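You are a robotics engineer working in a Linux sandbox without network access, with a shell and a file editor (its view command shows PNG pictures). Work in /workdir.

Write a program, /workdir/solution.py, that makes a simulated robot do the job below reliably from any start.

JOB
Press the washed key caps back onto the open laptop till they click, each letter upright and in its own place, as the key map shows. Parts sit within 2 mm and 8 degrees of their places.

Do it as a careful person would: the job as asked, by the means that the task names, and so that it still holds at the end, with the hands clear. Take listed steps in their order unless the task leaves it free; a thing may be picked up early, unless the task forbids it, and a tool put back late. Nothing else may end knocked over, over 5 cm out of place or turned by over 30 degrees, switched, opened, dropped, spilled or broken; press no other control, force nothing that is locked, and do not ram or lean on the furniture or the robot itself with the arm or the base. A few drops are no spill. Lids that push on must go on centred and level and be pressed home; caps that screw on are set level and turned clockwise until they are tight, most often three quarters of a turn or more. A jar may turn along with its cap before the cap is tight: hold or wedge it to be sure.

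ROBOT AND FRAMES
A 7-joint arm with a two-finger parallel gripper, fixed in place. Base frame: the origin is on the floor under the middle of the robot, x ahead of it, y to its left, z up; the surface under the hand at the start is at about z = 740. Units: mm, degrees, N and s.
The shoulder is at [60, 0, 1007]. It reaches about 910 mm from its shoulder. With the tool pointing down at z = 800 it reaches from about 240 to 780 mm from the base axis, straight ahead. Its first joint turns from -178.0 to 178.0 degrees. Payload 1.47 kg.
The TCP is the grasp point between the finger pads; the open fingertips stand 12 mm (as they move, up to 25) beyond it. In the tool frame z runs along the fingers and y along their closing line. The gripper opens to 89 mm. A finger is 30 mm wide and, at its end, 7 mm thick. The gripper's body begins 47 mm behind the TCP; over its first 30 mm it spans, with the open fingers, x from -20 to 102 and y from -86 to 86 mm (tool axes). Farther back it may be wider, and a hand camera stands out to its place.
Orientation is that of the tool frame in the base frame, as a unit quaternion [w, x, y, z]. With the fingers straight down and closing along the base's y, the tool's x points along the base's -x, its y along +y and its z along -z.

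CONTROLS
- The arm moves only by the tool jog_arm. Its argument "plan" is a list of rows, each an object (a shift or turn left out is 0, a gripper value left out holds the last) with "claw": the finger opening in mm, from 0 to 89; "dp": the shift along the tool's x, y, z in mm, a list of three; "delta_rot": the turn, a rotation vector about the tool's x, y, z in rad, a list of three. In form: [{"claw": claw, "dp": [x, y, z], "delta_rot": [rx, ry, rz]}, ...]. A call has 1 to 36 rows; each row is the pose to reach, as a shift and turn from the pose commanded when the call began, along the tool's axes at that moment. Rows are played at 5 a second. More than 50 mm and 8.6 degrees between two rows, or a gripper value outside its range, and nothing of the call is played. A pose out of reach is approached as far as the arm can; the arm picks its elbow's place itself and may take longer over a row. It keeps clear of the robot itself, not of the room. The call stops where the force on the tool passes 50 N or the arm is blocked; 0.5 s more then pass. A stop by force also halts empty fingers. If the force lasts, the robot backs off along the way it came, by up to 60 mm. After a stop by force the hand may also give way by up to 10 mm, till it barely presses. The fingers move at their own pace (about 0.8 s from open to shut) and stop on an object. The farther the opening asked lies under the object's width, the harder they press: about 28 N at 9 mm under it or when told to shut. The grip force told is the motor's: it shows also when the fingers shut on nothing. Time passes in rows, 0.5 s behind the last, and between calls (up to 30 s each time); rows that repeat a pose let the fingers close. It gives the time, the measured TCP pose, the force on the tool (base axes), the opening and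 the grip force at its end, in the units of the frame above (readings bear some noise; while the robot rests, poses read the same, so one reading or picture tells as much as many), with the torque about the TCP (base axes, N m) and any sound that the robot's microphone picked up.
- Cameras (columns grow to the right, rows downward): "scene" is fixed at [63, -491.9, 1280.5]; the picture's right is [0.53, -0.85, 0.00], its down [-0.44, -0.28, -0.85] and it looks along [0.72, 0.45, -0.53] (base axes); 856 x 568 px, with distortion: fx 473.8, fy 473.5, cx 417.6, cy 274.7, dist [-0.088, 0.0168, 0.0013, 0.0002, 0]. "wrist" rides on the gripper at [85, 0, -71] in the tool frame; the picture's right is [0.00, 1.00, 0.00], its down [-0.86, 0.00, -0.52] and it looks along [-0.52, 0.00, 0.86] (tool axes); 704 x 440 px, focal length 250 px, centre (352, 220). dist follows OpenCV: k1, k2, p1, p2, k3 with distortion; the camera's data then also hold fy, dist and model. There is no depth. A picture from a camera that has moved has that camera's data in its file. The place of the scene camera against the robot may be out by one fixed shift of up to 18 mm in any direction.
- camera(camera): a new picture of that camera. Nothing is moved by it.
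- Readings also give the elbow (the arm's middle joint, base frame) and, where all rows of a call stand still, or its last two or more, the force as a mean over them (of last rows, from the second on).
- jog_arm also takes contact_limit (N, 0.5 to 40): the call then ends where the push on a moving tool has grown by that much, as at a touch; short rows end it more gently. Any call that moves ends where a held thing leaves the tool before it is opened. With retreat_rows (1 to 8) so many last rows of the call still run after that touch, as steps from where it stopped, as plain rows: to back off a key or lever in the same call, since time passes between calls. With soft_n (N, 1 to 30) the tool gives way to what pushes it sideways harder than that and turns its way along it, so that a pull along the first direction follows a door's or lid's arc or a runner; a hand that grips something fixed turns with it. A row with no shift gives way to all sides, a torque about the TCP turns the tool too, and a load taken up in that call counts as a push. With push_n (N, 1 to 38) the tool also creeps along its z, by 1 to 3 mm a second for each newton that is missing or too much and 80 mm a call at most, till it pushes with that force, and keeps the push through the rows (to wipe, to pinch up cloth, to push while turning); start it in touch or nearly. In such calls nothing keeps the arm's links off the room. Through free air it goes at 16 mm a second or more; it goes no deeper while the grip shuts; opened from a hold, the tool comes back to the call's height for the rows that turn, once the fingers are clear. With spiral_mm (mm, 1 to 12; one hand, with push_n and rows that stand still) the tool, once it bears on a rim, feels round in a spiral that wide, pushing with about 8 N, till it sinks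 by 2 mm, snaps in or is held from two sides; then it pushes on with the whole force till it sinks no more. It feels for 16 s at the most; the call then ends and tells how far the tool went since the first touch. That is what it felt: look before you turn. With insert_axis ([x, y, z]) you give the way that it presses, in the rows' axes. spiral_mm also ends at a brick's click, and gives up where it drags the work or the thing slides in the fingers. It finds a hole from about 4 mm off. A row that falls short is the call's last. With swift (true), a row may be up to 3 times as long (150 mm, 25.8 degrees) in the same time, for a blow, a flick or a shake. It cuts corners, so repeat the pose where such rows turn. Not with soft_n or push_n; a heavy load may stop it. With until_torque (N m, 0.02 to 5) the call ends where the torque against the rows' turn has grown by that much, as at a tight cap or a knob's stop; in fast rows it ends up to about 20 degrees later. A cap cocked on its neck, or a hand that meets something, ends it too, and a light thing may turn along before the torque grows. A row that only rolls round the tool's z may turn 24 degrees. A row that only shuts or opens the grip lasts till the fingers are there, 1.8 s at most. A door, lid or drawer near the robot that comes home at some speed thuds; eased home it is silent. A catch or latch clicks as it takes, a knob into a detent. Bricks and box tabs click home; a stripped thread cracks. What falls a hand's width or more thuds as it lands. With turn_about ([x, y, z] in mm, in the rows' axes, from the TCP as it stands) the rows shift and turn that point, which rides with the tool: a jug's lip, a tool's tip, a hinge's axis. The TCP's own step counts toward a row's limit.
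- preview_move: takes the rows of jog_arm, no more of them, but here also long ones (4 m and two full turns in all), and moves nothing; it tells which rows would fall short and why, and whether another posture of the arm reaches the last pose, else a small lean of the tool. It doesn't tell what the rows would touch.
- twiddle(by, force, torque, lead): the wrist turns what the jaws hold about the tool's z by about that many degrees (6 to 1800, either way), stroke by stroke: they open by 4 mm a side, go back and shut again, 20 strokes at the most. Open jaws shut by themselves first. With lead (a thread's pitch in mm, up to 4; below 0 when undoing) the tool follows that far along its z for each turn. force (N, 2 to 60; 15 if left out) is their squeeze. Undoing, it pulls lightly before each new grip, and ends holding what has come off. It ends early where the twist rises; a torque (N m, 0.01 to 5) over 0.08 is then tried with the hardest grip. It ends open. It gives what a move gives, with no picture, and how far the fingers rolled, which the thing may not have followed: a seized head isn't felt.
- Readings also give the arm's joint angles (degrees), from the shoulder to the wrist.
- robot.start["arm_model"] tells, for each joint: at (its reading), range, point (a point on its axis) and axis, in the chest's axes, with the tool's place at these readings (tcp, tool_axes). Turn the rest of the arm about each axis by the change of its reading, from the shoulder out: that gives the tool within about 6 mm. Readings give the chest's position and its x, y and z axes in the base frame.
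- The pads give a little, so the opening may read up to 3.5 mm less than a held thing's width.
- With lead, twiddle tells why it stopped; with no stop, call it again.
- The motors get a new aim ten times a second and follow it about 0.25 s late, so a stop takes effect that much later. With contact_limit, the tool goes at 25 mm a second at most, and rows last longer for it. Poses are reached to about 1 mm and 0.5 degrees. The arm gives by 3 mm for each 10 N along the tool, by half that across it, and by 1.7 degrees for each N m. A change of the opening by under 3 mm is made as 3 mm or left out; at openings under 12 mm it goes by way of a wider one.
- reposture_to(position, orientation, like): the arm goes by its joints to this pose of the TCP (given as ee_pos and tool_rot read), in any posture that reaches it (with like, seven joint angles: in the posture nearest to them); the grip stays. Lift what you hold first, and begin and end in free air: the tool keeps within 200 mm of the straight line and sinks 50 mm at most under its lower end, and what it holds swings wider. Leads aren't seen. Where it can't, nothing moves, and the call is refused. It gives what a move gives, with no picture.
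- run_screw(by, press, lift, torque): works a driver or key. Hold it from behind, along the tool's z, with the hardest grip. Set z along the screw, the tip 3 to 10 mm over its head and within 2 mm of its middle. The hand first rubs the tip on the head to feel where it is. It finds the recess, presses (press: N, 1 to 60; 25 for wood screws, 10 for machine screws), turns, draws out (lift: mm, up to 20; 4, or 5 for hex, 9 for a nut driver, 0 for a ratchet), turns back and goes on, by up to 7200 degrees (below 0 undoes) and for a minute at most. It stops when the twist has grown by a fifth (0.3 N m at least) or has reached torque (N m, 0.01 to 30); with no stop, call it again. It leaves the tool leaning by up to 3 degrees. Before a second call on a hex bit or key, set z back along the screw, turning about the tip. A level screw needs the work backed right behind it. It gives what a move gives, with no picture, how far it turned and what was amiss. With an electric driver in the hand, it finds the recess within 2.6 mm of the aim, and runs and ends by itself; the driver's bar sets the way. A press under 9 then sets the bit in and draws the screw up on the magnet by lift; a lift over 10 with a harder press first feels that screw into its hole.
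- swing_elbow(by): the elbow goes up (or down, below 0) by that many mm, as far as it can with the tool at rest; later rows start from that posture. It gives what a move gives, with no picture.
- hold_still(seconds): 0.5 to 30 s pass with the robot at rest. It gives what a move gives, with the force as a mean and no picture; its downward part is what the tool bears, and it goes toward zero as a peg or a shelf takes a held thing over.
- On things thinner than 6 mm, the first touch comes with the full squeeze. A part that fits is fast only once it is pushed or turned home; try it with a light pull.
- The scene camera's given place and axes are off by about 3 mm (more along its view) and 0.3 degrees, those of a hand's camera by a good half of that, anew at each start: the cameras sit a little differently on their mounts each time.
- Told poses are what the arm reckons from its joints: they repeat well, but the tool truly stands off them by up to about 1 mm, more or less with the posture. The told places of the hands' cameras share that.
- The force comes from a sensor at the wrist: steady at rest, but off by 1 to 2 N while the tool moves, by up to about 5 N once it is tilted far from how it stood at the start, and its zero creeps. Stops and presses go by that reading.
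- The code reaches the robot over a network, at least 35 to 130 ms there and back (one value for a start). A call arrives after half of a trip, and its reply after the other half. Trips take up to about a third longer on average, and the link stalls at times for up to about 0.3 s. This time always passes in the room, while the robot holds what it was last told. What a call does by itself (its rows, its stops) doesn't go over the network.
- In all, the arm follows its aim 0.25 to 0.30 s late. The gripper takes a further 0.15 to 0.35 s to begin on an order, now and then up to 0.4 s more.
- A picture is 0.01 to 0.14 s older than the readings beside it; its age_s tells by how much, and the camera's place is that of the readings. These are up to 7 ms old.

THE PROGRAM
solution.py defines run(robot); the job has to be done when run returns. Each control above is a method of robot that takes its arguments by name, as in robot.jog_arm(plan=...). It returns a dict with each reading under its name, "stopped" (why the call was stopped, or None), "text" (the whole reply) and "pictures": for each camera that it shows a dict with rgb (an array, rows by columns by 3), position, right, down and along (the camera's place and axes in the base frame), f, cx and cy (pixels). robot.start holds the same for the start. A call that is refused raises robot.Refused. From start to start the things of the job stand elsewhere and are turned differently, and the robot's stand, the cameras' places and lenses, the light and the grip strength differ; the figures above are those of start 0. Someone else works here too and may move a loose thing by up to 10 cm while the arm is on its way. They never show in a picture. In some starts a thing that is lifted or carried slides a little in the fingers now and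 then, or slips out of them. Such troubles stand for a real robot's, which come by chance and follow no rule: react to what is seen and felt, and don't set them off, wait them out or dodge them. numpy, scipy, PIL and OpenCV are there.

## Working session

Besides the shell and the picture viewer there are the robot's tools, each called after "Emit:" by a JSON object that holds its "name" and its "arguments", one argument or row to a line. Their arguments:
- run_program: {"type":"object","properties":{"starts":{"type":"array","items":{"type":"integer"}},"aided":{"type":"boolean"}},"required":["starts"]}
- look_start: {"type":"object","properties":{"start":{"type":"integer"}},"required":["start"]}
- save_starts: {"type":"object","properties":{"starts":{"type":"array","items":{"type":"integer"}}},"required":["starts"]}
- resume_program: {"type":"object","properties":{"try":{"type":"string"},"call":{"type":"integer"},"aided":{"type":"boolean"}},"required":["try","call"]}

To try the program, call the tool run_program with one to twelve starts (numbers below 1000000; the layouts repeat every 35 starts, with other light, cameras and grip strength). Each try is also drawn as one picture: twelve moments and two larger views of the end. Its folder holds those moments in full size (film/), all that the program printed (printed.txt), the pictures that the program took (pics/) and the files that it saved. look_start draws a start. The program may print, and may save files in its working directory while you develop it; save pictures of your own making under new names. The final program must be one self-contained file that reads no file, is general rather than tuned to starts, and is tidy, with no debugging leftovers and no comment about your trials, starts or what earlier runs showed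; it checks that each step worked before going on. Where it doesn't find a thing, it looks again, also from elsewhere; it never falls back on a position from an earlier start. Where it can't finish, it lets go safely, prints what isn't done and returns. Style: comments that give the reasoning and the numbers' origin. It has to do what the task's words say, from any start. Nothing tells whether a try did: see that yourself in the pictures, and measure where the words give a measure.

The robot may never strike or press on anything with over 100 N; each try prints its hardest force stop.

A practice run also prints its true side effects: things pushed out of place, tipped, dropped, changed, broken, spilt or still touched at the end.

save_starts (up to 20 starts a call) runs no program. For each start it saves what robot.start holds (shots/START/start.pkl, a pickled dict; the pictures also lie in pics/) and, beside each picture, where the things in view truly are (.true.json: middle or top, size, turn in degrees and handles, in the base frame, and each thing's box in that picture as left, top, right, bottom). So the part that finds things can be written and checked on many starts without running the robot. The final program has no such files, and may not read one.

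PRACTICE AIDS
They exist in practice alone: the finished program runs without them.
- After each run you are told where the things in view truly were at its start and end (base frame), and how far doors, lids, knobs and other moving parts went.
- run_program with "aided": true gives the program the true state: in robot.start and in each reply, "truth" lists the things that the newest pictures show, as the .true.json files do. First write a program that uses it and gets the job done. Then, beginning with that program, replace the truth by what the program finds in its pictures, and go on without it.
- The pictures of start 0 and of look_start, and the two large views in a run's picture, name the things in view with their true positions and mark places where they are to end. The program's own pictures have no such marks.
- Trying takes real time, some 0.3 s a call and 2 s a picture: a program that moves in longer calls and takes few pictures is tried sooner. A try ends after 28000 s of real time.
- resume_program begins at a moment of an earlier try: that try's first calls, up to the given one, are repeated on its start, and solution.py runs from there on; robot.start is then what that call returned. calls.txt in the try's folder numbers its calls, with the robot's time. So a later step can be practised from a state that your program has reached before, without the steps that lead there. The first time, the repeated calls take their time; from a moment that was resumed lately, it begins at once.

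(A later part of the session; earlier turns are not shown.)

View /workdir/out/show.png

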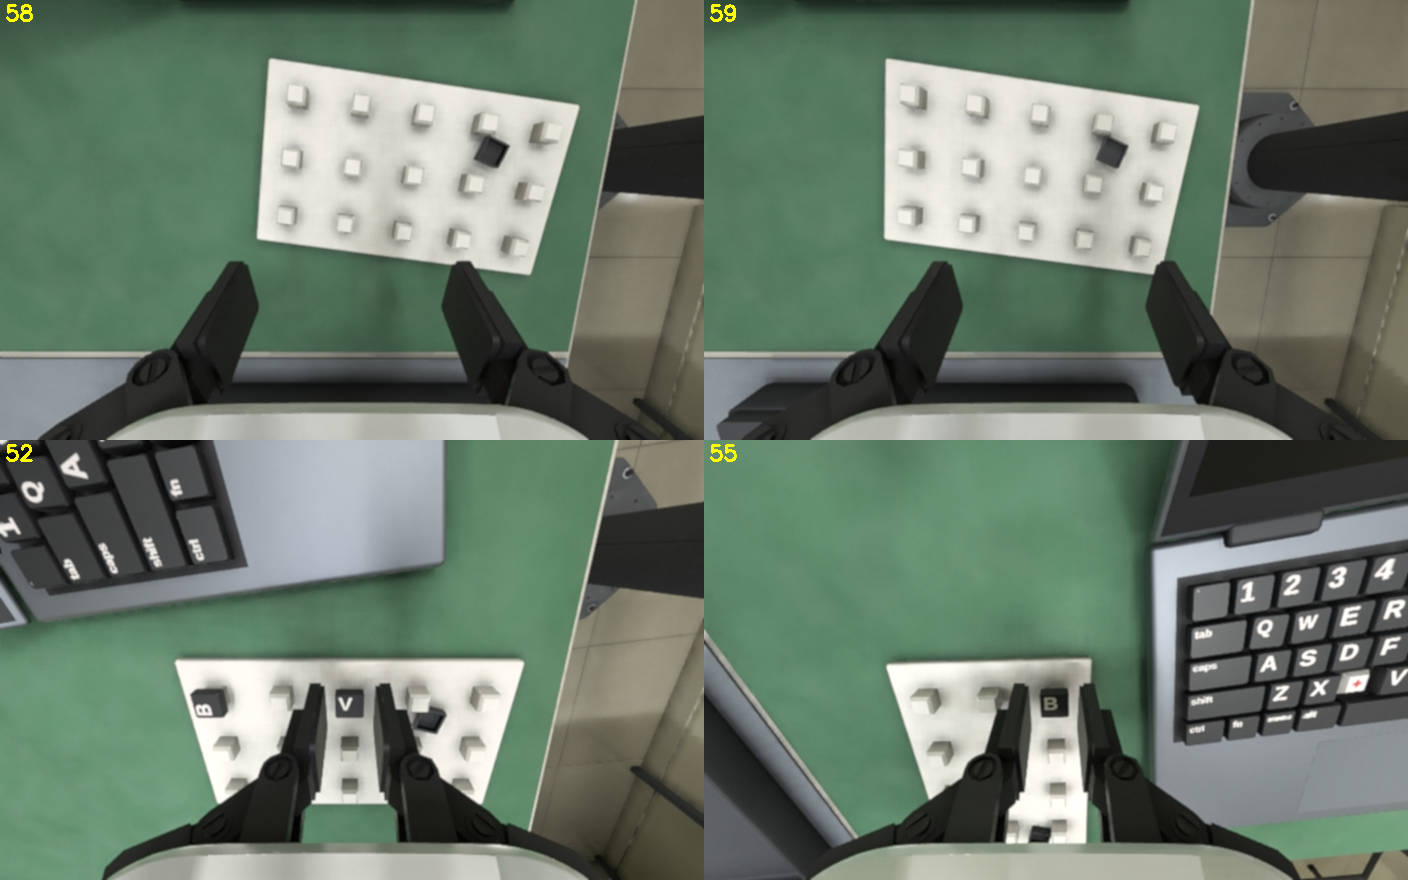

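Emit:
{"name": "run_program", "arguments": {
  "starts": [9,10,11,12,13,14,15,16,17,18,19,20],
  "aided": true
}}

```text
start 9: the program ran to its end; ended at 514 s after 411 calls; force stops 0; side effects: none; picture: runs/013_start9/film.png
truly, at the start (base frame, mm): key cap middle [579.0, 149.0, 757.0], turned -96.0 degrees; key cap middle [535.0, 116.0, 757.0], turned -96.0 degrees; key cap middle [575.0, 111.0, 757.0], turned -96.0 degrees; key cap middle [650.0, 65.0, 757.0], turned -6.0 degrees; key cap middle [654.0, 102.0, 757.0], turned -96.0 degrees; key cap middle [698.0, 136.0, 757.0], turned -96.0 degrees; key cap middle [658.0, 140.0, 757.0], turned -96.0 degrees; key cap middle [571.0, 73.0, 757.0], turned -96.0 degrees; key cap middle [614.0, 107.0, 757.0], turned -6.0 degrees; key cap middle [619.0, 144.0, 757.0], turned -96.0 degrees; key cap middle [531.0, 78.0, 757.0], turned -96.0 degrees; key cap middle [694.0, 98.0, 757.0], turned 174.0 degrees; key cap middle [539.0, 153.0, 757.0], turned -6.0 degrees; key cap middle [610.0, 69.0, 757.0], turned 174.0 degrees; key cap middle [690.0, 60.0, 757.0], turned -96.0 degrees; kit tray middle [555.0, 360.0, 757.0], turned -90.0 degrees
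truly, at the end (base frame, mm): key cap middle [582.0, -75.0, 760.0], turned -91.0 degrees; key cap middle [582.0, -94.0, 760.0], turned -89.0 degrees; key cap middle [582.0, -113.0, 760.0], turned -90.0 degrees; key cap middle [582.0, -132.0, 760.0], turned -90.0 degrees; key cap middle [582.0, -151.0, 760.0], turned -90.0 degrees; key cap middle [563.0, -80.0, 760.0], turned -90.0 degrees; key cap middle [563.0, -99.0, 760.0], turned -90.0 degrees; key cap middle [563.0, -118.0, 760.0], turned -90.0 degrees; key cap middle [563.0, -137.0, 760.0], turned -89.0 degrees; key cap middle [563.0, -156.0, 760.0], turned -91.0 degrees; key cap middle [544.0, -90.0, 760.0], turned -89.0 degrees; key cap middle [544.0, -109.0, 760.0], turned -91.0 degrees; key cap middle [544.0, -128.0, 760.0], turned -90.0 degrees; key cap middle [544.0, -147.0, 760.0], turned -90.0 degrees; key cap middle [544.0, -166.0, 760.0], turned -92.0 degrees; open laptop middle [601.0, -175.0, 814.0], turned -90.0 degrees
done: QWERTASDFGZXCVB 15

start 10: the program ran to its end; ended at 496 s after 398 calls; force stops 0; side effects: none; picture: runs/013_start10/film.png
truly, at the start (base frame, mm): key cap middle [661.0, 115.0, 757.0], turned -93.0 degrees; key cap middle [619.0, 79.0, 757.0], turned -93.0 degrees; key cap middle [658.0, 77.0, 757.0], turned -93.0 degrees; key cap middle [736.0, 35.0, 757.0], turned -3.0 degrees; key cap middle [738.0, 72.0, 757.0], turned -93.0 degrees; key cap middle [780.0, 108.0, 757.0], turned -93.0 degrees; key cap middle [740.0, 110.0, 757.0], turned -93.0 degrees; key cap middle [656.0, 39.0, 757.0], turned -93.0 degrees; key cap middle [698.0, 75.0, 757.0], turned -3.0 degrees; key cap middle [701.0, 113.0, 757.0], turned -93.0 degrees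; key cap middle [616.0, 41.0, 757.0], turned -93.0 degrees; key cap middle [778.0, 70.0, 757.0], turned 177.0 degrees; key cap middle [621.0, 117.0, 757.0], turned -3.0 degrees; key cap middle [696.0, 37.0, 757.0], turned 177.0 degrees; key cap middle [776.0, 32.0, 757.0], turned -93.0 degrees; white drying board middle [698.0, 75.0, 749.0], turned -93.0 degrees
truly, at the end (base frame, mm): key cap middle [682.0, -125.0, 760.0], turned -91.0 degrees; key cap middle [682.0, -144.0, 760.0], turned -90.0 degrees; key cap middle [682.0, -163.0, 760.0], turned -90.0 degrees; key cap middle [682.0, -182.0, 760.0], turned -90.0 degrees; key cap middle [682.0, -201.0, 760.0], turned -90.0 degrees; key cap middle [663.0, -130.0, 760.0], turned -90.0 degrees; key cap middle [663.0, -149.0, 760.0], turned -90.0 degrees; key cap middle [663.0, -168.0, 760.0], turned -92.0 degrees; key cap middle [663.0, -187.0, 760.0], turned -91.0 degrees; key cap middle [663.0, -206.0, 760.0], turned -90.0 degrees; key cap middle [644.0, -140.0, 760.0], turned -91.0 degrees; key cap middle [644.0, -159.0, 760.0], turned -90.0 degrees; key cap middle [644.0, -178.0, 760.0], turned -92.0 degrees; key cap middle [644.0, -197.0, 760.0], turned -90.0 degrees; key cap middle [644.0, -216.0, 760.0], turned -90.0 degrees; open laptop middle [701.0, -225.0, 814.0], turned -90.0 degrees
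done: QWERTASDFGZXCVB 15

start 11: the program ran to its end; ended at 526 s after 441 calls; force stops 0; side effects: none; picture: runs/013_start11/film.png
truly, at the start (base frame, mm): key cap middle [650.0, 98.0, 757.0], turned -110.0 degrees; key cap middle [600.0, 76.0, 757.0], turned -110.0 degrees; key cap middle [637.0, 63.0, 757.0], turned -110.0 degrees; key cap middle [700.0, 0.0, 757.0], turned -20.0 degrees; key cap middle [713.0, 35.0, 757.0], turned -110.0 degrees; key cap middle [763.0, 57.0, 757.0], turned -110.0 degrees; key cap middle [726.0, 71.0, 757.0], turned -110.0 degrees; key cap middle [624.0, 27.0, 757.0], turned -110.0 degrees; key cap middle [675.0, 49.0, 757.0], turned -20.0 degrees; key cap middle [688.0, 85.0, 757.0], turned -110.0 degrees; key cap middle [587.0, 41.0, 757.0], turned -110.0 degrees; key cap middle [750.0, 22.0, 757.0], turned 160.0 degrees; key cap middle [613.0, 112.0, 757.0], turned -20.0 degrees; key cap middle [662.0, 13.0, 757.0], turned 160.0 degrees; key cap middle [737.0, -14.0, 757.0], turned -110.0 degrees; open laptop middle [651.0, -225.0, 814.0], turned -90.0 degrees
truly, at the end (base frame, mm): key cap middle [632.0, -125.0, 760.0], turned -90.0 degrees; key cap middle [632.0, -144.0, 760.0], turned -90.0 degrees; key cap middle [632.0, -163.0, 760.0], turned -89.0 degrees; key cap middle [632.0, -182.0, 760.0], turned -91.0 degrees; key cap middle [632.0, -201.0, 760.0], turned -89.0 degrees; key cap middle [613.0, -130.0, 760.0], turned -89.0 degrees; key cap middle [613.0, -149.0, 760.0], turned -89.0 degrees; key cap middle [613.0, -168.0, 760.0], turned -89.0 degrees; key cap middle [613.0, -187.0, 760.0], turned -90.0 degrees; key cap middle [613.0, -206.0, 760.0], turned -90.0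 degrees; key cap middle [594.0, -140.0, 760.0], turned -90.0 degrees; key cap middle [594.0, -159.0, 760.0], turned -90.0 degrees; key cap middle [609.0, 43.0, 749.0], turned -38.0 degrees; key cap middle [594.0, -197.0, 760.0], turned -90.0 degrees; key cap middle [594.0, -216.0, 760.0], turned -89.0 degrees; open laptop middle [651.0, -225.0, 814.0], turned -90.0 degrees
C: the arm stopped short (stopped in row 6: the held thing left the tool; the commanded pose is now the measured one)
C: the fingers met something beside the cap
C: the fingers met something beside the cap
C: the fingers met something beside the cap
done: QWERTASDFGZXVB 14

start 12: the program ran to its end; ended at 519 s after 397 calls; force stops 0; side effects: none; picture: runs/013_start12/film.png
truly, at the start (base frame, mm): key cap middle [654.0, 25.0, 757.0], turned -102.0 degrees; key cap middle [607.0, -4.0, 757.0], turned -102.0 degrees; key cap middle [646.0, -12.0, 757.0], turned -102.0 degrees; key cap middle [716.0, -66.0, 757.0], turned -12.0 degrees; key cap middle [724.0, -29.0, 757.0], turned -102.0 degrees; key cap middle [772.0, -1.0, 757.0], turned -102.0 degrees; key cap middle [732.0, 8.0, 757.0], turned -102.0 degrees; key cap middle [638.0, -50.0, 757.0], turned -102.0 degrees; key cap middle [685.0, -21.0, 757.0], turned -12.0 degrees; key cap middle [693.0, 16.0, 757.0], turned -102.0 degrees; key cap middle [599.0, -41.0, 757.0], turned -102.0 degrees; key cap middle [764.0, -38.0, 757.0], turned 168.0 degrees; key cap middle [615.0, 33.0, 757.0], turned -12.0 degrees; key cap middle [677.0, -58.0, 757.0], turned 168.0 degrees; key cap middle [756.0, -75.0, 757.0], turned -102.0 degrees; open laptop middle [751.0, -275.0, 814.0], turned -90.0 degrees
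truly, at the end (base frame, mm): key cap middle [732.0, -175.0, 760.0], turned -91.0 degrees; key cap middle [732.0, -194.0, 760.0], turned -90.0 degrees; key cap middle [732.0, -213.0, 760.0], turned -88.0 degrees; key cap middle [732.0, -232.0, 760.0], turned -91.0 degrees; key cap middle [732.0, -251.0, 760.0], turned -90.0 degrees; key cap middle [713.0, -180.0, 760.0], turned -89.0 degrees; key cap middle [713.0, -199.0, 760.0], turned -88.0 degrees; key cap middle [713.0, -218.0, 760.0], turned -92.0 degrees; key cap middle [713.0, -237.0, 760.0], turned -90.0 degrees; key cap middle [713.0, -256.0, 760.0], turned -91.0 degrees; key cap middle [694.0, -190.0, 760.0], turned -90.0 degrees; key cap middle [694.0, -209.0, 760.0], turned -89.0 degrees; key cap middle [694.0, -228.0, 760.0], turned -89.0 degrees; key cap middle [694.0, -247.0, 760.0], turned -91.0 degrees; key cap middle [694.0, -266.0, 760.0], turned -90.0 degrees; open laptop middle [751.0, -275.0, 814.0], turned -90.0 degrees
done: QWERTASDFGZXCVB 15

start 13: the program ran to its end; ended at 704 s after 555 calls; force stops 0; side effects: none; picture: runs/013_start13/film.png
truly, at the start (base frame, mm): key cap middle [461.0, -32.0, 757.0], turned -81.0 degrees; key cap middle [428.0, -76.0, 757.0], turned -81.0 degrees; key cap middle [467.0, -70.0, 757.0], turned -81.0 degrees; key cap middle [552.0, -94.0, 757.0], turned 9.0 degrees; key cap middle [546.0, -57.0, 757.0], turned -81.0 degrees; key cap middle [579.0, -13.0, 757.0], turned -81.0 degrees; key cap middle [540.0, -19.0, 757.0], turned -81.0 degrees; key cap middle [473.0, -107.0, 757.0], turned -81.0 degrees; key cap middle [507.0, -63.0, 757.0], turned 9.0 degrees; key cap middle [500.0, -26.0, 757.0], turned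 -81.0 degrees; key cap middle [434.0, -114.0, 757.0], turned -81.0 degrees; key cap middle [586.0, -50.0, 757.0], turned -171.0 degrees; key cap middle [422.0, -39.0, 757.0], turned 9.0 degrees; key cap middle [513.0, -101.0, 757.0], turned -171.0 degrees; key cap middle [592.0, -88.0, 757.0], turned -81.0 degrees; kit tray middle [555.0, 210.0, 757.0], turned -90.0 degrees
truly, at the end (base frame, mm): key cap middle [582.0, -225.0, 760.0], turned -90.0 degrees; key cap middle [582.0, -244.0, 760.0], turned -89.0 degrees; key cap middle [582.0, -263.0, 760.0], turned -89.0 degrees; key cap middle [582.0, -282.0, 760.0], turned -90.0 degrees; key cap middle [582.0, -301.0, 760.0], turned -89.0 degrees; key cap middle [563.0, -230.0, 760.0], turned -90.0 degrees; key cap middle [563.0, -249.0, 760.0], turned -91.0 degrees; key cap middle [563.0, -268.0, 761.0], turned -90.0 degrees; key cap middle [563.0, -287.0, 760.0], turned -90.0 degrees; key cap middle [563.0, -306.0, 760.0], turned -90.0 degrees; key cap middle [544.0, -240.0, 760.0], turned -90.0 degrees; key cap middle [544.0, -259.0, 760.0], turned -90.0 degrees; key cap middle [544.0, -278.0, 760.0], turned -90.0 degrees; key cap middle [544.0, -297.0, 760.0], turned -91.0 degrees; key cap middle [544.0, -316.0, 760.0], turned -89.0 degrees; open laptop middle [601.0, -325.0, 814.0], turned -90.0 degrees
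D: the arm stopped short (stopped in row 9: the held thing left the tool; the commanded pose is now the measured one)
D: the fingers met something beside the cap
D: the fingers met something beside the cap
D: the fingers met something beside the cap
done: QWERTASFGZXCVB 14

start 14: the program ran to its end; ended at 498 s after 403 calls; force stops 0; side effects: none; picture: runs/013_start14/film.png
truly, at the start (base frame, mm): key cap middle [623.0, 40.0, 757.0], turned -105.0 degrees; key cap middle [574.0, 14.0, 757.0], turned -105.0 degrees; key cap middle [613.0, 3.0, 757.0], turned -105.0 degrees; key cap middle [680.0, -54.0, 757.0], turned -15.0 degrees; key cap middle [690.0, -18.0, 757.0], turned -105.0 degrees; key cap middle [739.0, 8.0, 757.0], turned -105.0 degrees; key cap middle [700.0, 19.0, 757.0], turned -105.0 degrees; key cap middle [603.0, -33.0, 757.0], turned -105.0 degrees; key cap middle [652.0, -7.0, 757.0], turned -15.0 degrees; key cap middle [662.0, 29.0, 757.0], turned -105.0 degrees; key cap middle [564.0, -23.0, 757.0], turned -105.0 degrees; key cap middle [729.0, -28.0, 757.0], turned 165.0 degrees; key cap middle [584.0, 51.0, 757.0], turned -15.0 degrees; key cap middle [642.0, -44.0, 757.0], turned 165.0 degrees; key cap middle [719.0, -65.0, 757.0], turned -105.0 degrees; white drying board middle [652.0, -7.0, 749.0], turned -105.0 degrees
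truly, at the end (base frame, mm): key cap middle [632.0, -175.0, 760.0], turned -90.0 degrees; key cap middle [632.0, -194.0, 760.0], turned -91.0 degrees; key cap middle [632.0, -213.0, 760.0], turned -90.0 degrees; key cap middle [632.0, -232.0, 760.0], turned -90.0 degrees; key cap middle [632.0, -251.0, 760.0], turned -89.0 degrees; key cap middle [613.0, -180.0, 760.0], turned -90.0 degrees; key cap middle [613.0, -199.0, 760.0], turned -91.0 degrees; key cap middle [613.0, -218.0, 760.0], turned -89.0 degrees; key cap middle [613.0, -237.0, 760.0], turned -92.0 degrees; key cap middle [613.0, -256.0, 760.0], turned -90.0 degrees; key cap middle [594.0, -190.0, 760.0], turned -90.0 degrees; key cap middle [594.0, -209.0, 760.0], turned -89.0 degrees; key cap middle [594.0, -228.0, 760.0], turned -88.0 degrees; key cap middle [594.0, -247.0, 760.0], turned -90.0 degrees; key cap middle [594.0, -266.0, 760.0], turned -91.0 degrees; open laptop middle [651.0, -275.0, 814.0], turned -90.0 degrees
done: QWERTASDFGZXCVB 15

start 15: the program ran to its end; ended at 465 s after 385 calls; force stops 0; side effects: none; picture: runs/013_start15/film.png
truly, at the start (base frame, mm): key cap middle [518.0, 142.0, 757.0], turned -107.0 degrees; key cap middle [469.0, 117.0, 757.0], turned -107.0 degrees; key cap middle [508.0, 106.0, 757.0], turned -107.0 degrees; key cap middle [573.0, 46.0, 757.0], turned -17.0 degrees; key cap middle [584.0, 83.0, 757.0], turned -107.0 degrees; key cap middle [633.0, 108.0, 757.0], turned -107.0 degrees; key cap middle [595.0, 119.0, 757.0], turned -107.0 degrees; key cap middle [497.0, 69.0, 757.0], turned -107.0 degrees; key cap middle [546.0, 94.0, 757.0], turned -17.0 degrees; key cap middle [557.0, 131.0, 757.0], turned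 -107.0 degrees; key cap middle [458.0, 81.0, 757.0], turned -107.0 degrees; key cap middle [623.0, 72.0, 757.0], turned 163.0 degrees; key cap middle [480.0, 153.0, 757.0], turned -17.0 degrees; key cap middle [535.0, 58.0, 757.0], turned 163.0 degrees; key cap middle [612.0, 35.0, 757.0], turned -107.0 degrees
truly, at the end (base frame, mm): key cap middle [632.0, -75.0, 760.0], turned -90.0 degrees; key cap middle [632.0, -94.0, 760.0], turned -90.0 degrees; key cap middle [632.0, -113.0, 760.0], turned -93.0 degrees; key cap middle [632.0, -132.0, 760.0], turned -90.0 degrees; key cap middle [632.0, -151.0, 760.0], turned -90.0 degrees; key cap middle [613.0, -80.0, 760.0], turned -89.0 degrees; key cap middle [613.0, -99.0, 760.0], turned -89.0 degrees; key cap middle [613.0, -118.0, 760.0], turned -91.0 degrees; key cap middle [613.0, -137.0, 760.0], turned -90.0 degrees; key cap middle [613.0, -156.0, 760.0], turned -91.0 degrees; key cap middle [594.0, -90.0, 760.0], turned -90.0 degrees; key cap middle [594.0, -109.0, 760.0], turned -90.0 degrees; key cap middle [594.0, -128.0, 760.0], turned -91.0 degrees; key cap middle [594.0, -147.0, 760.0], turned -90.0 degrees; key cap middle [594.0, -166.0, 760.0], turned -91.0 degrees; open laptop middle [651.0, -175.0, 814.0], turned -90.0 degrees
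done: QWERTASDFGZXCVB 15

start 16: the program ran to its end; ended at 711 s after 576 calls; force stops 0; side effects: none; picture: runs/013_start16/film.png
truly, at the start (base frame, mm): key cap middle [641.0, 134.0, 757.0], turned -82.0 degrees; key cap middle [607.0, 91.0, 757.0], turned -82.0 degrees; key cap middle [646.0, 97.0, 757.0], turned -82.0 degrees; key cap middle [731.0, 70.0, 757.0], turned 8.0 degrees; key cap middle [726.0, 107.0, 757.0], turned -82.0 degrees; key cap middle [760.0, 150.0, 757.0], turned -82.0 degrees; key cap middle [721.0, 145.0, 757.0], turned -82.0 degrees; key cap middle [652.0, 59.0, 757.0], turned -82.0 degrees; key cap middle [686.0, 102.0, 757.0], turned 8.0 degrees; key cap middle [681.0, 140.0, 757.0], turned -82.0 degrees; key cap middle [612.0, 53.0, 757.0], turned -82.0 degrees; key cap middle [765.0, 113.0, 757.0], turned -172.0 degrees; key cap middle [602.0, 129.0, 757.0], turned 8.0 degrees; key cap middle [691.0, 64.0, 757.0], turned -172.0 degrees; key cap middle [770.0, 75.0, 757.0], turned -82.0 degrees; kit tray middle [705.0, 360.0, 757.0], turned -90.0 degrees
truly, at the end (base frame, mm): key cap middle [732.0, -75.0, 760.0], turned -90.0 degrees; key cap middle [732.0, -94.0, 760.0], turned -90.0 degrees; key cap middle [732.0, -113.0, 760.0], turned -90.0 degrees; key cap middle [732.0, -132.0, 760.0], turned -90.0 degrees; key cap middle [732.0, -151.0, 760.0], turned -90.0 degrees; key cap middle [713.0, -80.0, 760.0], turned -92.0 degrees; key cap middle [713.0, -99.0, 761.0], turned -90.0 degrees; key cap middle [713.0, -118.0, 760.0], turned -91.0 degrees; key cap middle [713.0, -137.0, 760.0], turned -91.0 degrees; key cap middle [713.0, -156.0, 760.0], turned -90.0 degrees; key cap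 middle [694.0, -90.0, 760.0], turned -90.0 degrees; key cap middle [694.0, -109.0, 760.0], turned -90.0 degrees; key cap middle [694.0, -128.0, 760.0], turned -90.0 degrees; key cap middle [694.0, -147.0, 760.0], turned -91.0 degrees; key cap middle [694.0, -166.0, 760.0], turned -90.0 degrees; open laptop middle [751.0, -175.0, 814.0], turned -90.0 degrees
T: the arm stopped short (stopped in row 10: the held thing left the tool; the commanded pose is now the measured one)
S: the cap did not click
S: the fingers met something beside the cap
S: the fingers met something beside the cap
S: the fingers met something beside the cap
done: QWERTADFGZXCVB 14

start 17: the program ran to its end; ended at 518 s after 394 calls; force stops 0; side effects: none; picture: runs/013_start17/film.png
truly, at the start (base frame, mm): key cap middle [634.0, 48.0, 757.0], turned -86.0 degrees; key cap middle [597.0, 8.0, 757.0], turned -86.0 degrees; key cap middle [637.0, 11.0, 757.0], turned -86.0 degrees; key cap middle [720.0, -21.0, 757.0], turned 4.0 degrees; key cap middle [717.0, 17.0, 757.0], turned -86.0 degrees; key cap middle [754.0, 58.0, 757.0], turned -86.0 degrees; key cap middle [714.0, 55.0, 757.0], turned -86.0 degrees; key cap middle [640.0, -27.0, 757.0], turned -86.0 degrees; key cap middle [677.0, 14.0, 757.0], turned 4.0 degrees; key cap middle [674.0, 52.0, 757.0], turned -86.0 degrees; key cap middle [600.0, -30.0, 757.0], turned -86.0 degrees; key cap middle [757.0, 20.0, 757.0], turned -176.0 degrees; key cap middle [594.0, 45.0, 757.0], turned 4.0 degrees; key cap middle [680.0, -24.0, 757.0], turned -176.0 degrees; key cap middle [760.0, -18.0, 757.0], turned -86.0 degrees; white drying board middle [677.0, 14.0, 749.0], turned -86.0 degrees
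truly, at the end (base frame, mm): key cap middle [732.0, -175.0, 760.0], turned -90.0 degrees; key cap middle [732.0, -194.0, 760.0], turned -91.0 degrees; key cap middle [732.0, -213.0, 760.0], turned -89.0 degrees; key cap middle [732.0, -232.0, 760.0], turned -89.0 degrees; key cap middle [732.0, -251.0, 760.0], turned -90.0 degrees; key cap middle [713.0, -180.0, 760.0], turned -90.0 degrees; key cap middle [713.0, -199.0, 760.0], turned -90.0 degrees; key cap middle [713.0, -218.0, 760.0], turned -92.0 degrees; key cap middle [713.0, -237.0, 760.0], turned -90.0 degrees; key cap middle [713.0, -256.0, 760.0], turned -89.0 degrees; key cap middle [694.0, -190.0, 760.0], turned -90.0 degrees; key cap middle [694.0, -209.0, 760.0], turned -90.0 degrees; key cap middle [694.0, -228.0, 760.0], turned -90.0 degrees; key cap middle [694.0, -247.0, 760.0], turned -89.0 degrees; key cap middle [694.0, -266.0, 760.0], turned -90.0 degrees; open laptop middle [751.0, -275.0, 814.0], turned -90.0 degrees
done: QWERTASDFGZXCVB 15

start 18: the program ran to its end; ended at 500 s after 402 calls; force stops 0; side effects: none; picture: runs/013_start18/film.png
truly, at the start (base frame, mm): key cap middle [618.0, 32.0, 757.0], turned -83.0 degrees; key cap middle [583.0, -11.0, 757.0], turned -83.0 degrees; key cap middle [622.0, -6.0, 757.0], turned -83.0 degrees; key cap middle [706.0, -34.0, 757.0], turned 7.0 degrees; key cap middle [702.0, 3.0, 757.0], turned -83.0 degrees; key cap middle [737.0, 46.0, 757.0], turned -83.0 degrees; key cap middle [697.0, 41.0, 757.0], turned -83.0 degrees; key cap middle [627.0, -44.0, 757.0], turned -83.0 degrees; key cap middle [662.0, -1.0, 757.0], turned 7.0 degrees; key cap middle [658.0, 36.0, 757.0], turned -83.0 degrees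; key cap middle [587.0, -49.0, 757.0], turned -83.0 degrees; key cap middle [741.0, 8.0, 757.0], turned -173.0 degrees; key cap middle [578.0, 27.0, 757.0], turned 7.0 degrees; key cap middle [667.0, -39.0, 757.0], turned -173.0 degrees; key cap middle [746.0, -30.0, 757.0], turned -83.0 degrees
truly, at the end (base frame, mm): key cap middle [632.0, -175.0, 760.0], turned -90.0 degrees; key cap middle [632.0, -194.0, 760.0], turned -88.0 degrees; key cap middle [632.0, -213.0, 760.0], turned -90.0 degrees; key cap middle [632.0, -232.0, 760.0], turned -88.0 degrees; key cap middle [632.0, -251.0, 760.0], turned -91.0 degrees; key cap middle [613.0, -180.0, 760.0], turned -91.0 degrees; key cap middle [613.0, -199.0, 760.0], turned -89.0 degrees; key cap middle [613.0, -218.0, 760.0], turned -88.0 degrees; key cap middle [613.0, -237.0, 760.0], turned -89.0 degrees; key cap middle [613.0, -256.0, 760.0], turned -91.0 degrees; key cap middle [594.0, -190.0, 760.0], turned -89.0 degrees; key cap middle [594.0, -209.0, 760.0], turned -90.0 degrees; key cap middle [594.0, -228.0, 760.0], turned -90.0 degrees; key cap middle [594.0, -247.0, 760.0], turned -89.0 degrees; key cap middle [594.0, -266.0, 760.0], turned -90.0 degrees; open laptop middle [651.0, -275.0, 814.0], turned -90.0 degrees
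done: QWERTASDFGZXCVB 15

start 19: the program ran to its end; ended at 537 s after 449 calls; force stops 1, the hardest at 50 N; side effects: none; picture: runs/013_start19/film.png
truly, at the start (base frame, mm): key cap middle [615.0, 104.0, 757.0], turned -86.0 degrees; key cap middle [577.0, 64.0, 757.0], turned -86.0 degrees; key cap middle [617.0, 66.0, 757.0], turned -86.0 degrees; key cap middle [699.0, 34.0, 757.0], turned 4.0 degrees; key cap middle [697.0, 72.0, 757.0], turned -86.0 degrees; key cap middle [734.0, 112.0, 757.0], turned -86.0 degrees; key cap middle [694.0, 110.0, 757.0], turned -86.0 degrees; key cap middle [619.0, 29.0, 757.0], turned -86.0 degrees; key cap middle [657.0, 69.0, 757.0], turned 4.0 degrees; key cap middle [654.0, 107.0, 757.0], turned -86.0 degrees; key cap middle [580.0, 26.0, 757.0], turned -86.0 degrees; key cap middle [737.0, 74.0, 757.0], turned -176.0 degrees; key cap middle [575.0, 102.0, 757.0], turned 4.0 degrees; key cap middle [659.0, 31.0, 757.0], turned -176.0 degrees; key cap middle [739.0, 36.0, 757.0], turned -86.0 degrees; open laptop middle [651.0, -175.0, 814.0], turned -90.0 degrees
truly, at the end (base frame, mm): key cap middle [632.0, -75.0, 760.0], turned -91.0 degrees; key cap middle [632.0, -94.0, 760.0], turned -90.0 degrees; key cap middle [632.0, -113.0, 760.0], turned -90.0 degrees; key cap middle [632.0, -132.0, 760.0], turned -90.0 degrees; key cap middle [632.0, -151.0, 760.0], turned -91.0 degrees; key cap middle [660.0, -4.0, 743.0], turned -89.0 degrees; key cap middle [613.0, -99.0, 760.0], turned -89.0 degrees; key cap middle [613.0, -118.0, 760.0], turned -90.0 degrees; key cap middle [613.0, -137.0, 760.0], turned -90.0 degrees; key cap middle [613.0, -156.0, 760.0], turned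 -90.0 degrees; key cap middle [594.0, -90.0, 760.0], turned -89.0 degrees; key cap middle [594.0, -109.0, 760.0], turned -90.0 degrees; key cap middle [594.0, -128.0, 760.0], turned -89.0 degrees; key cap middle [594.0, -147.0, 760.0], turned -92.0 degrees; key cap middle [738.0, 35.0, 757.0], turned -87.0 degrees; open laptop middle [651.0, -175.0, 814.0], turned -90.0 degrees
A: the arm stopped short (stopped in row 8: the held thing left the tool; the commanded pose is now the measured one)
B: the arm stopped short (stopped in row 1: the held thing left the tool; the commanded pose is now the measured one)
A: the fingers met something beside the cap
B: the fingers met something beside the cap
A: the fingers met something beside the cap
B: the cap is not where it was
A: the fingers met something beside the cap
B: the arm stopped short (stopped in row 5: the force on the tool passed its limit at 50 N (the readings are from after the stop); the commanded pose is now the measured one)
done: QWERTSDFGZXCV 13

start 20: the program ran to its end; ended at 497 s after 394 calls; force stops 0; side effects: none; picture: runs/013_start20/film.png
truly, at the start (base frame, mm): key cap middle [564.0, 47.0, 757.0], turned -83.0 degrees; key cap middle [529.0, 5.0, 757.0], turned -83.0 degrees; key cap middle [569.0, 10.0, 757.0], turned -83.0 degrees; key cap middle [653.0, -18.0, 757.0], turned 7.0 degrees; key cap middle [648.0, 20.0, 757.0], turned -83.0 degrees; key cap middle [683.0, 63.0, 757.0], turned -83.0 degrees; key cap middle [643.0, 57.0, 757.0], turned -83.0 degrees; key cap middle [574.0, -28.0, 757.0], turned -83.0 degrees; key cap middle [609.0, 15.0, 757.0], turned 7.0 degrees; key cap middle [604.0, 52.0, 757.0], turned -83.0 degrees; key cap middle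 [534.0, -33.0, 757.0], turned -83.0 degrees; key cap middle [688.0, 25.0, 757.0], turned -173.0 degrees; key cap middle [524.0, 42.0, 757.0], turned 7.0 degrees; key cap middle [613.0, -23.0, 757.0], turned -173.0 degrees; key cap middle [693.0, -13.0, 757.0], turned -83.0 degrees; white drying board middle [609.0, 15.0, 749.0], turned -83.0 degrees
truly, at the end (base frame, mm): key cap middle [632.0, -175.0, 760.0], turned -90.0 degrees; key cap middle [632.0, -194.0, 760.0], turned -90.0 degrees; key cap middle [632.0, -213.0, 760.0], turned -90.0 degrees; key cap middle [632.0, -232.0, 760.0], turned -91.0 degrees; key cap middle [632.0, -251.0, 760.0], turned -91.0 degrees; key cap middle [613.0, -180.0, 760.0], turned -90.0 degrees; key cap middle [613.0, -199.0, 760.0], turned -89.0 degrees; key cap middle [613.0, -218.0, 760.0], turned -91.0 degrees; key cap middle [613.0, -237.0, 760.0], turned -90.0 degrees; key cap middle [613.0, -256.0, 760.0], turned -90.0 degrees; key cap middle [594.0, -190.0, 760.0], turned -90.0 degrees; key cap middle [594.0, -209.0, 760.0], turned -91.0 degrees; key cap middle [594.0, -228.0, 760.0], turned -88.0 degrees; key cap middle [594.0, -247.0, 760.0], turned -90.0 degrees; key cap middle [594.0, -266.0, 760.0], turned -91.0 degrees; open laptop middle [651.0, -275.0, 814.0], turned -90.0 degrees
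done: QWERTASDFGZXCVB 15
```

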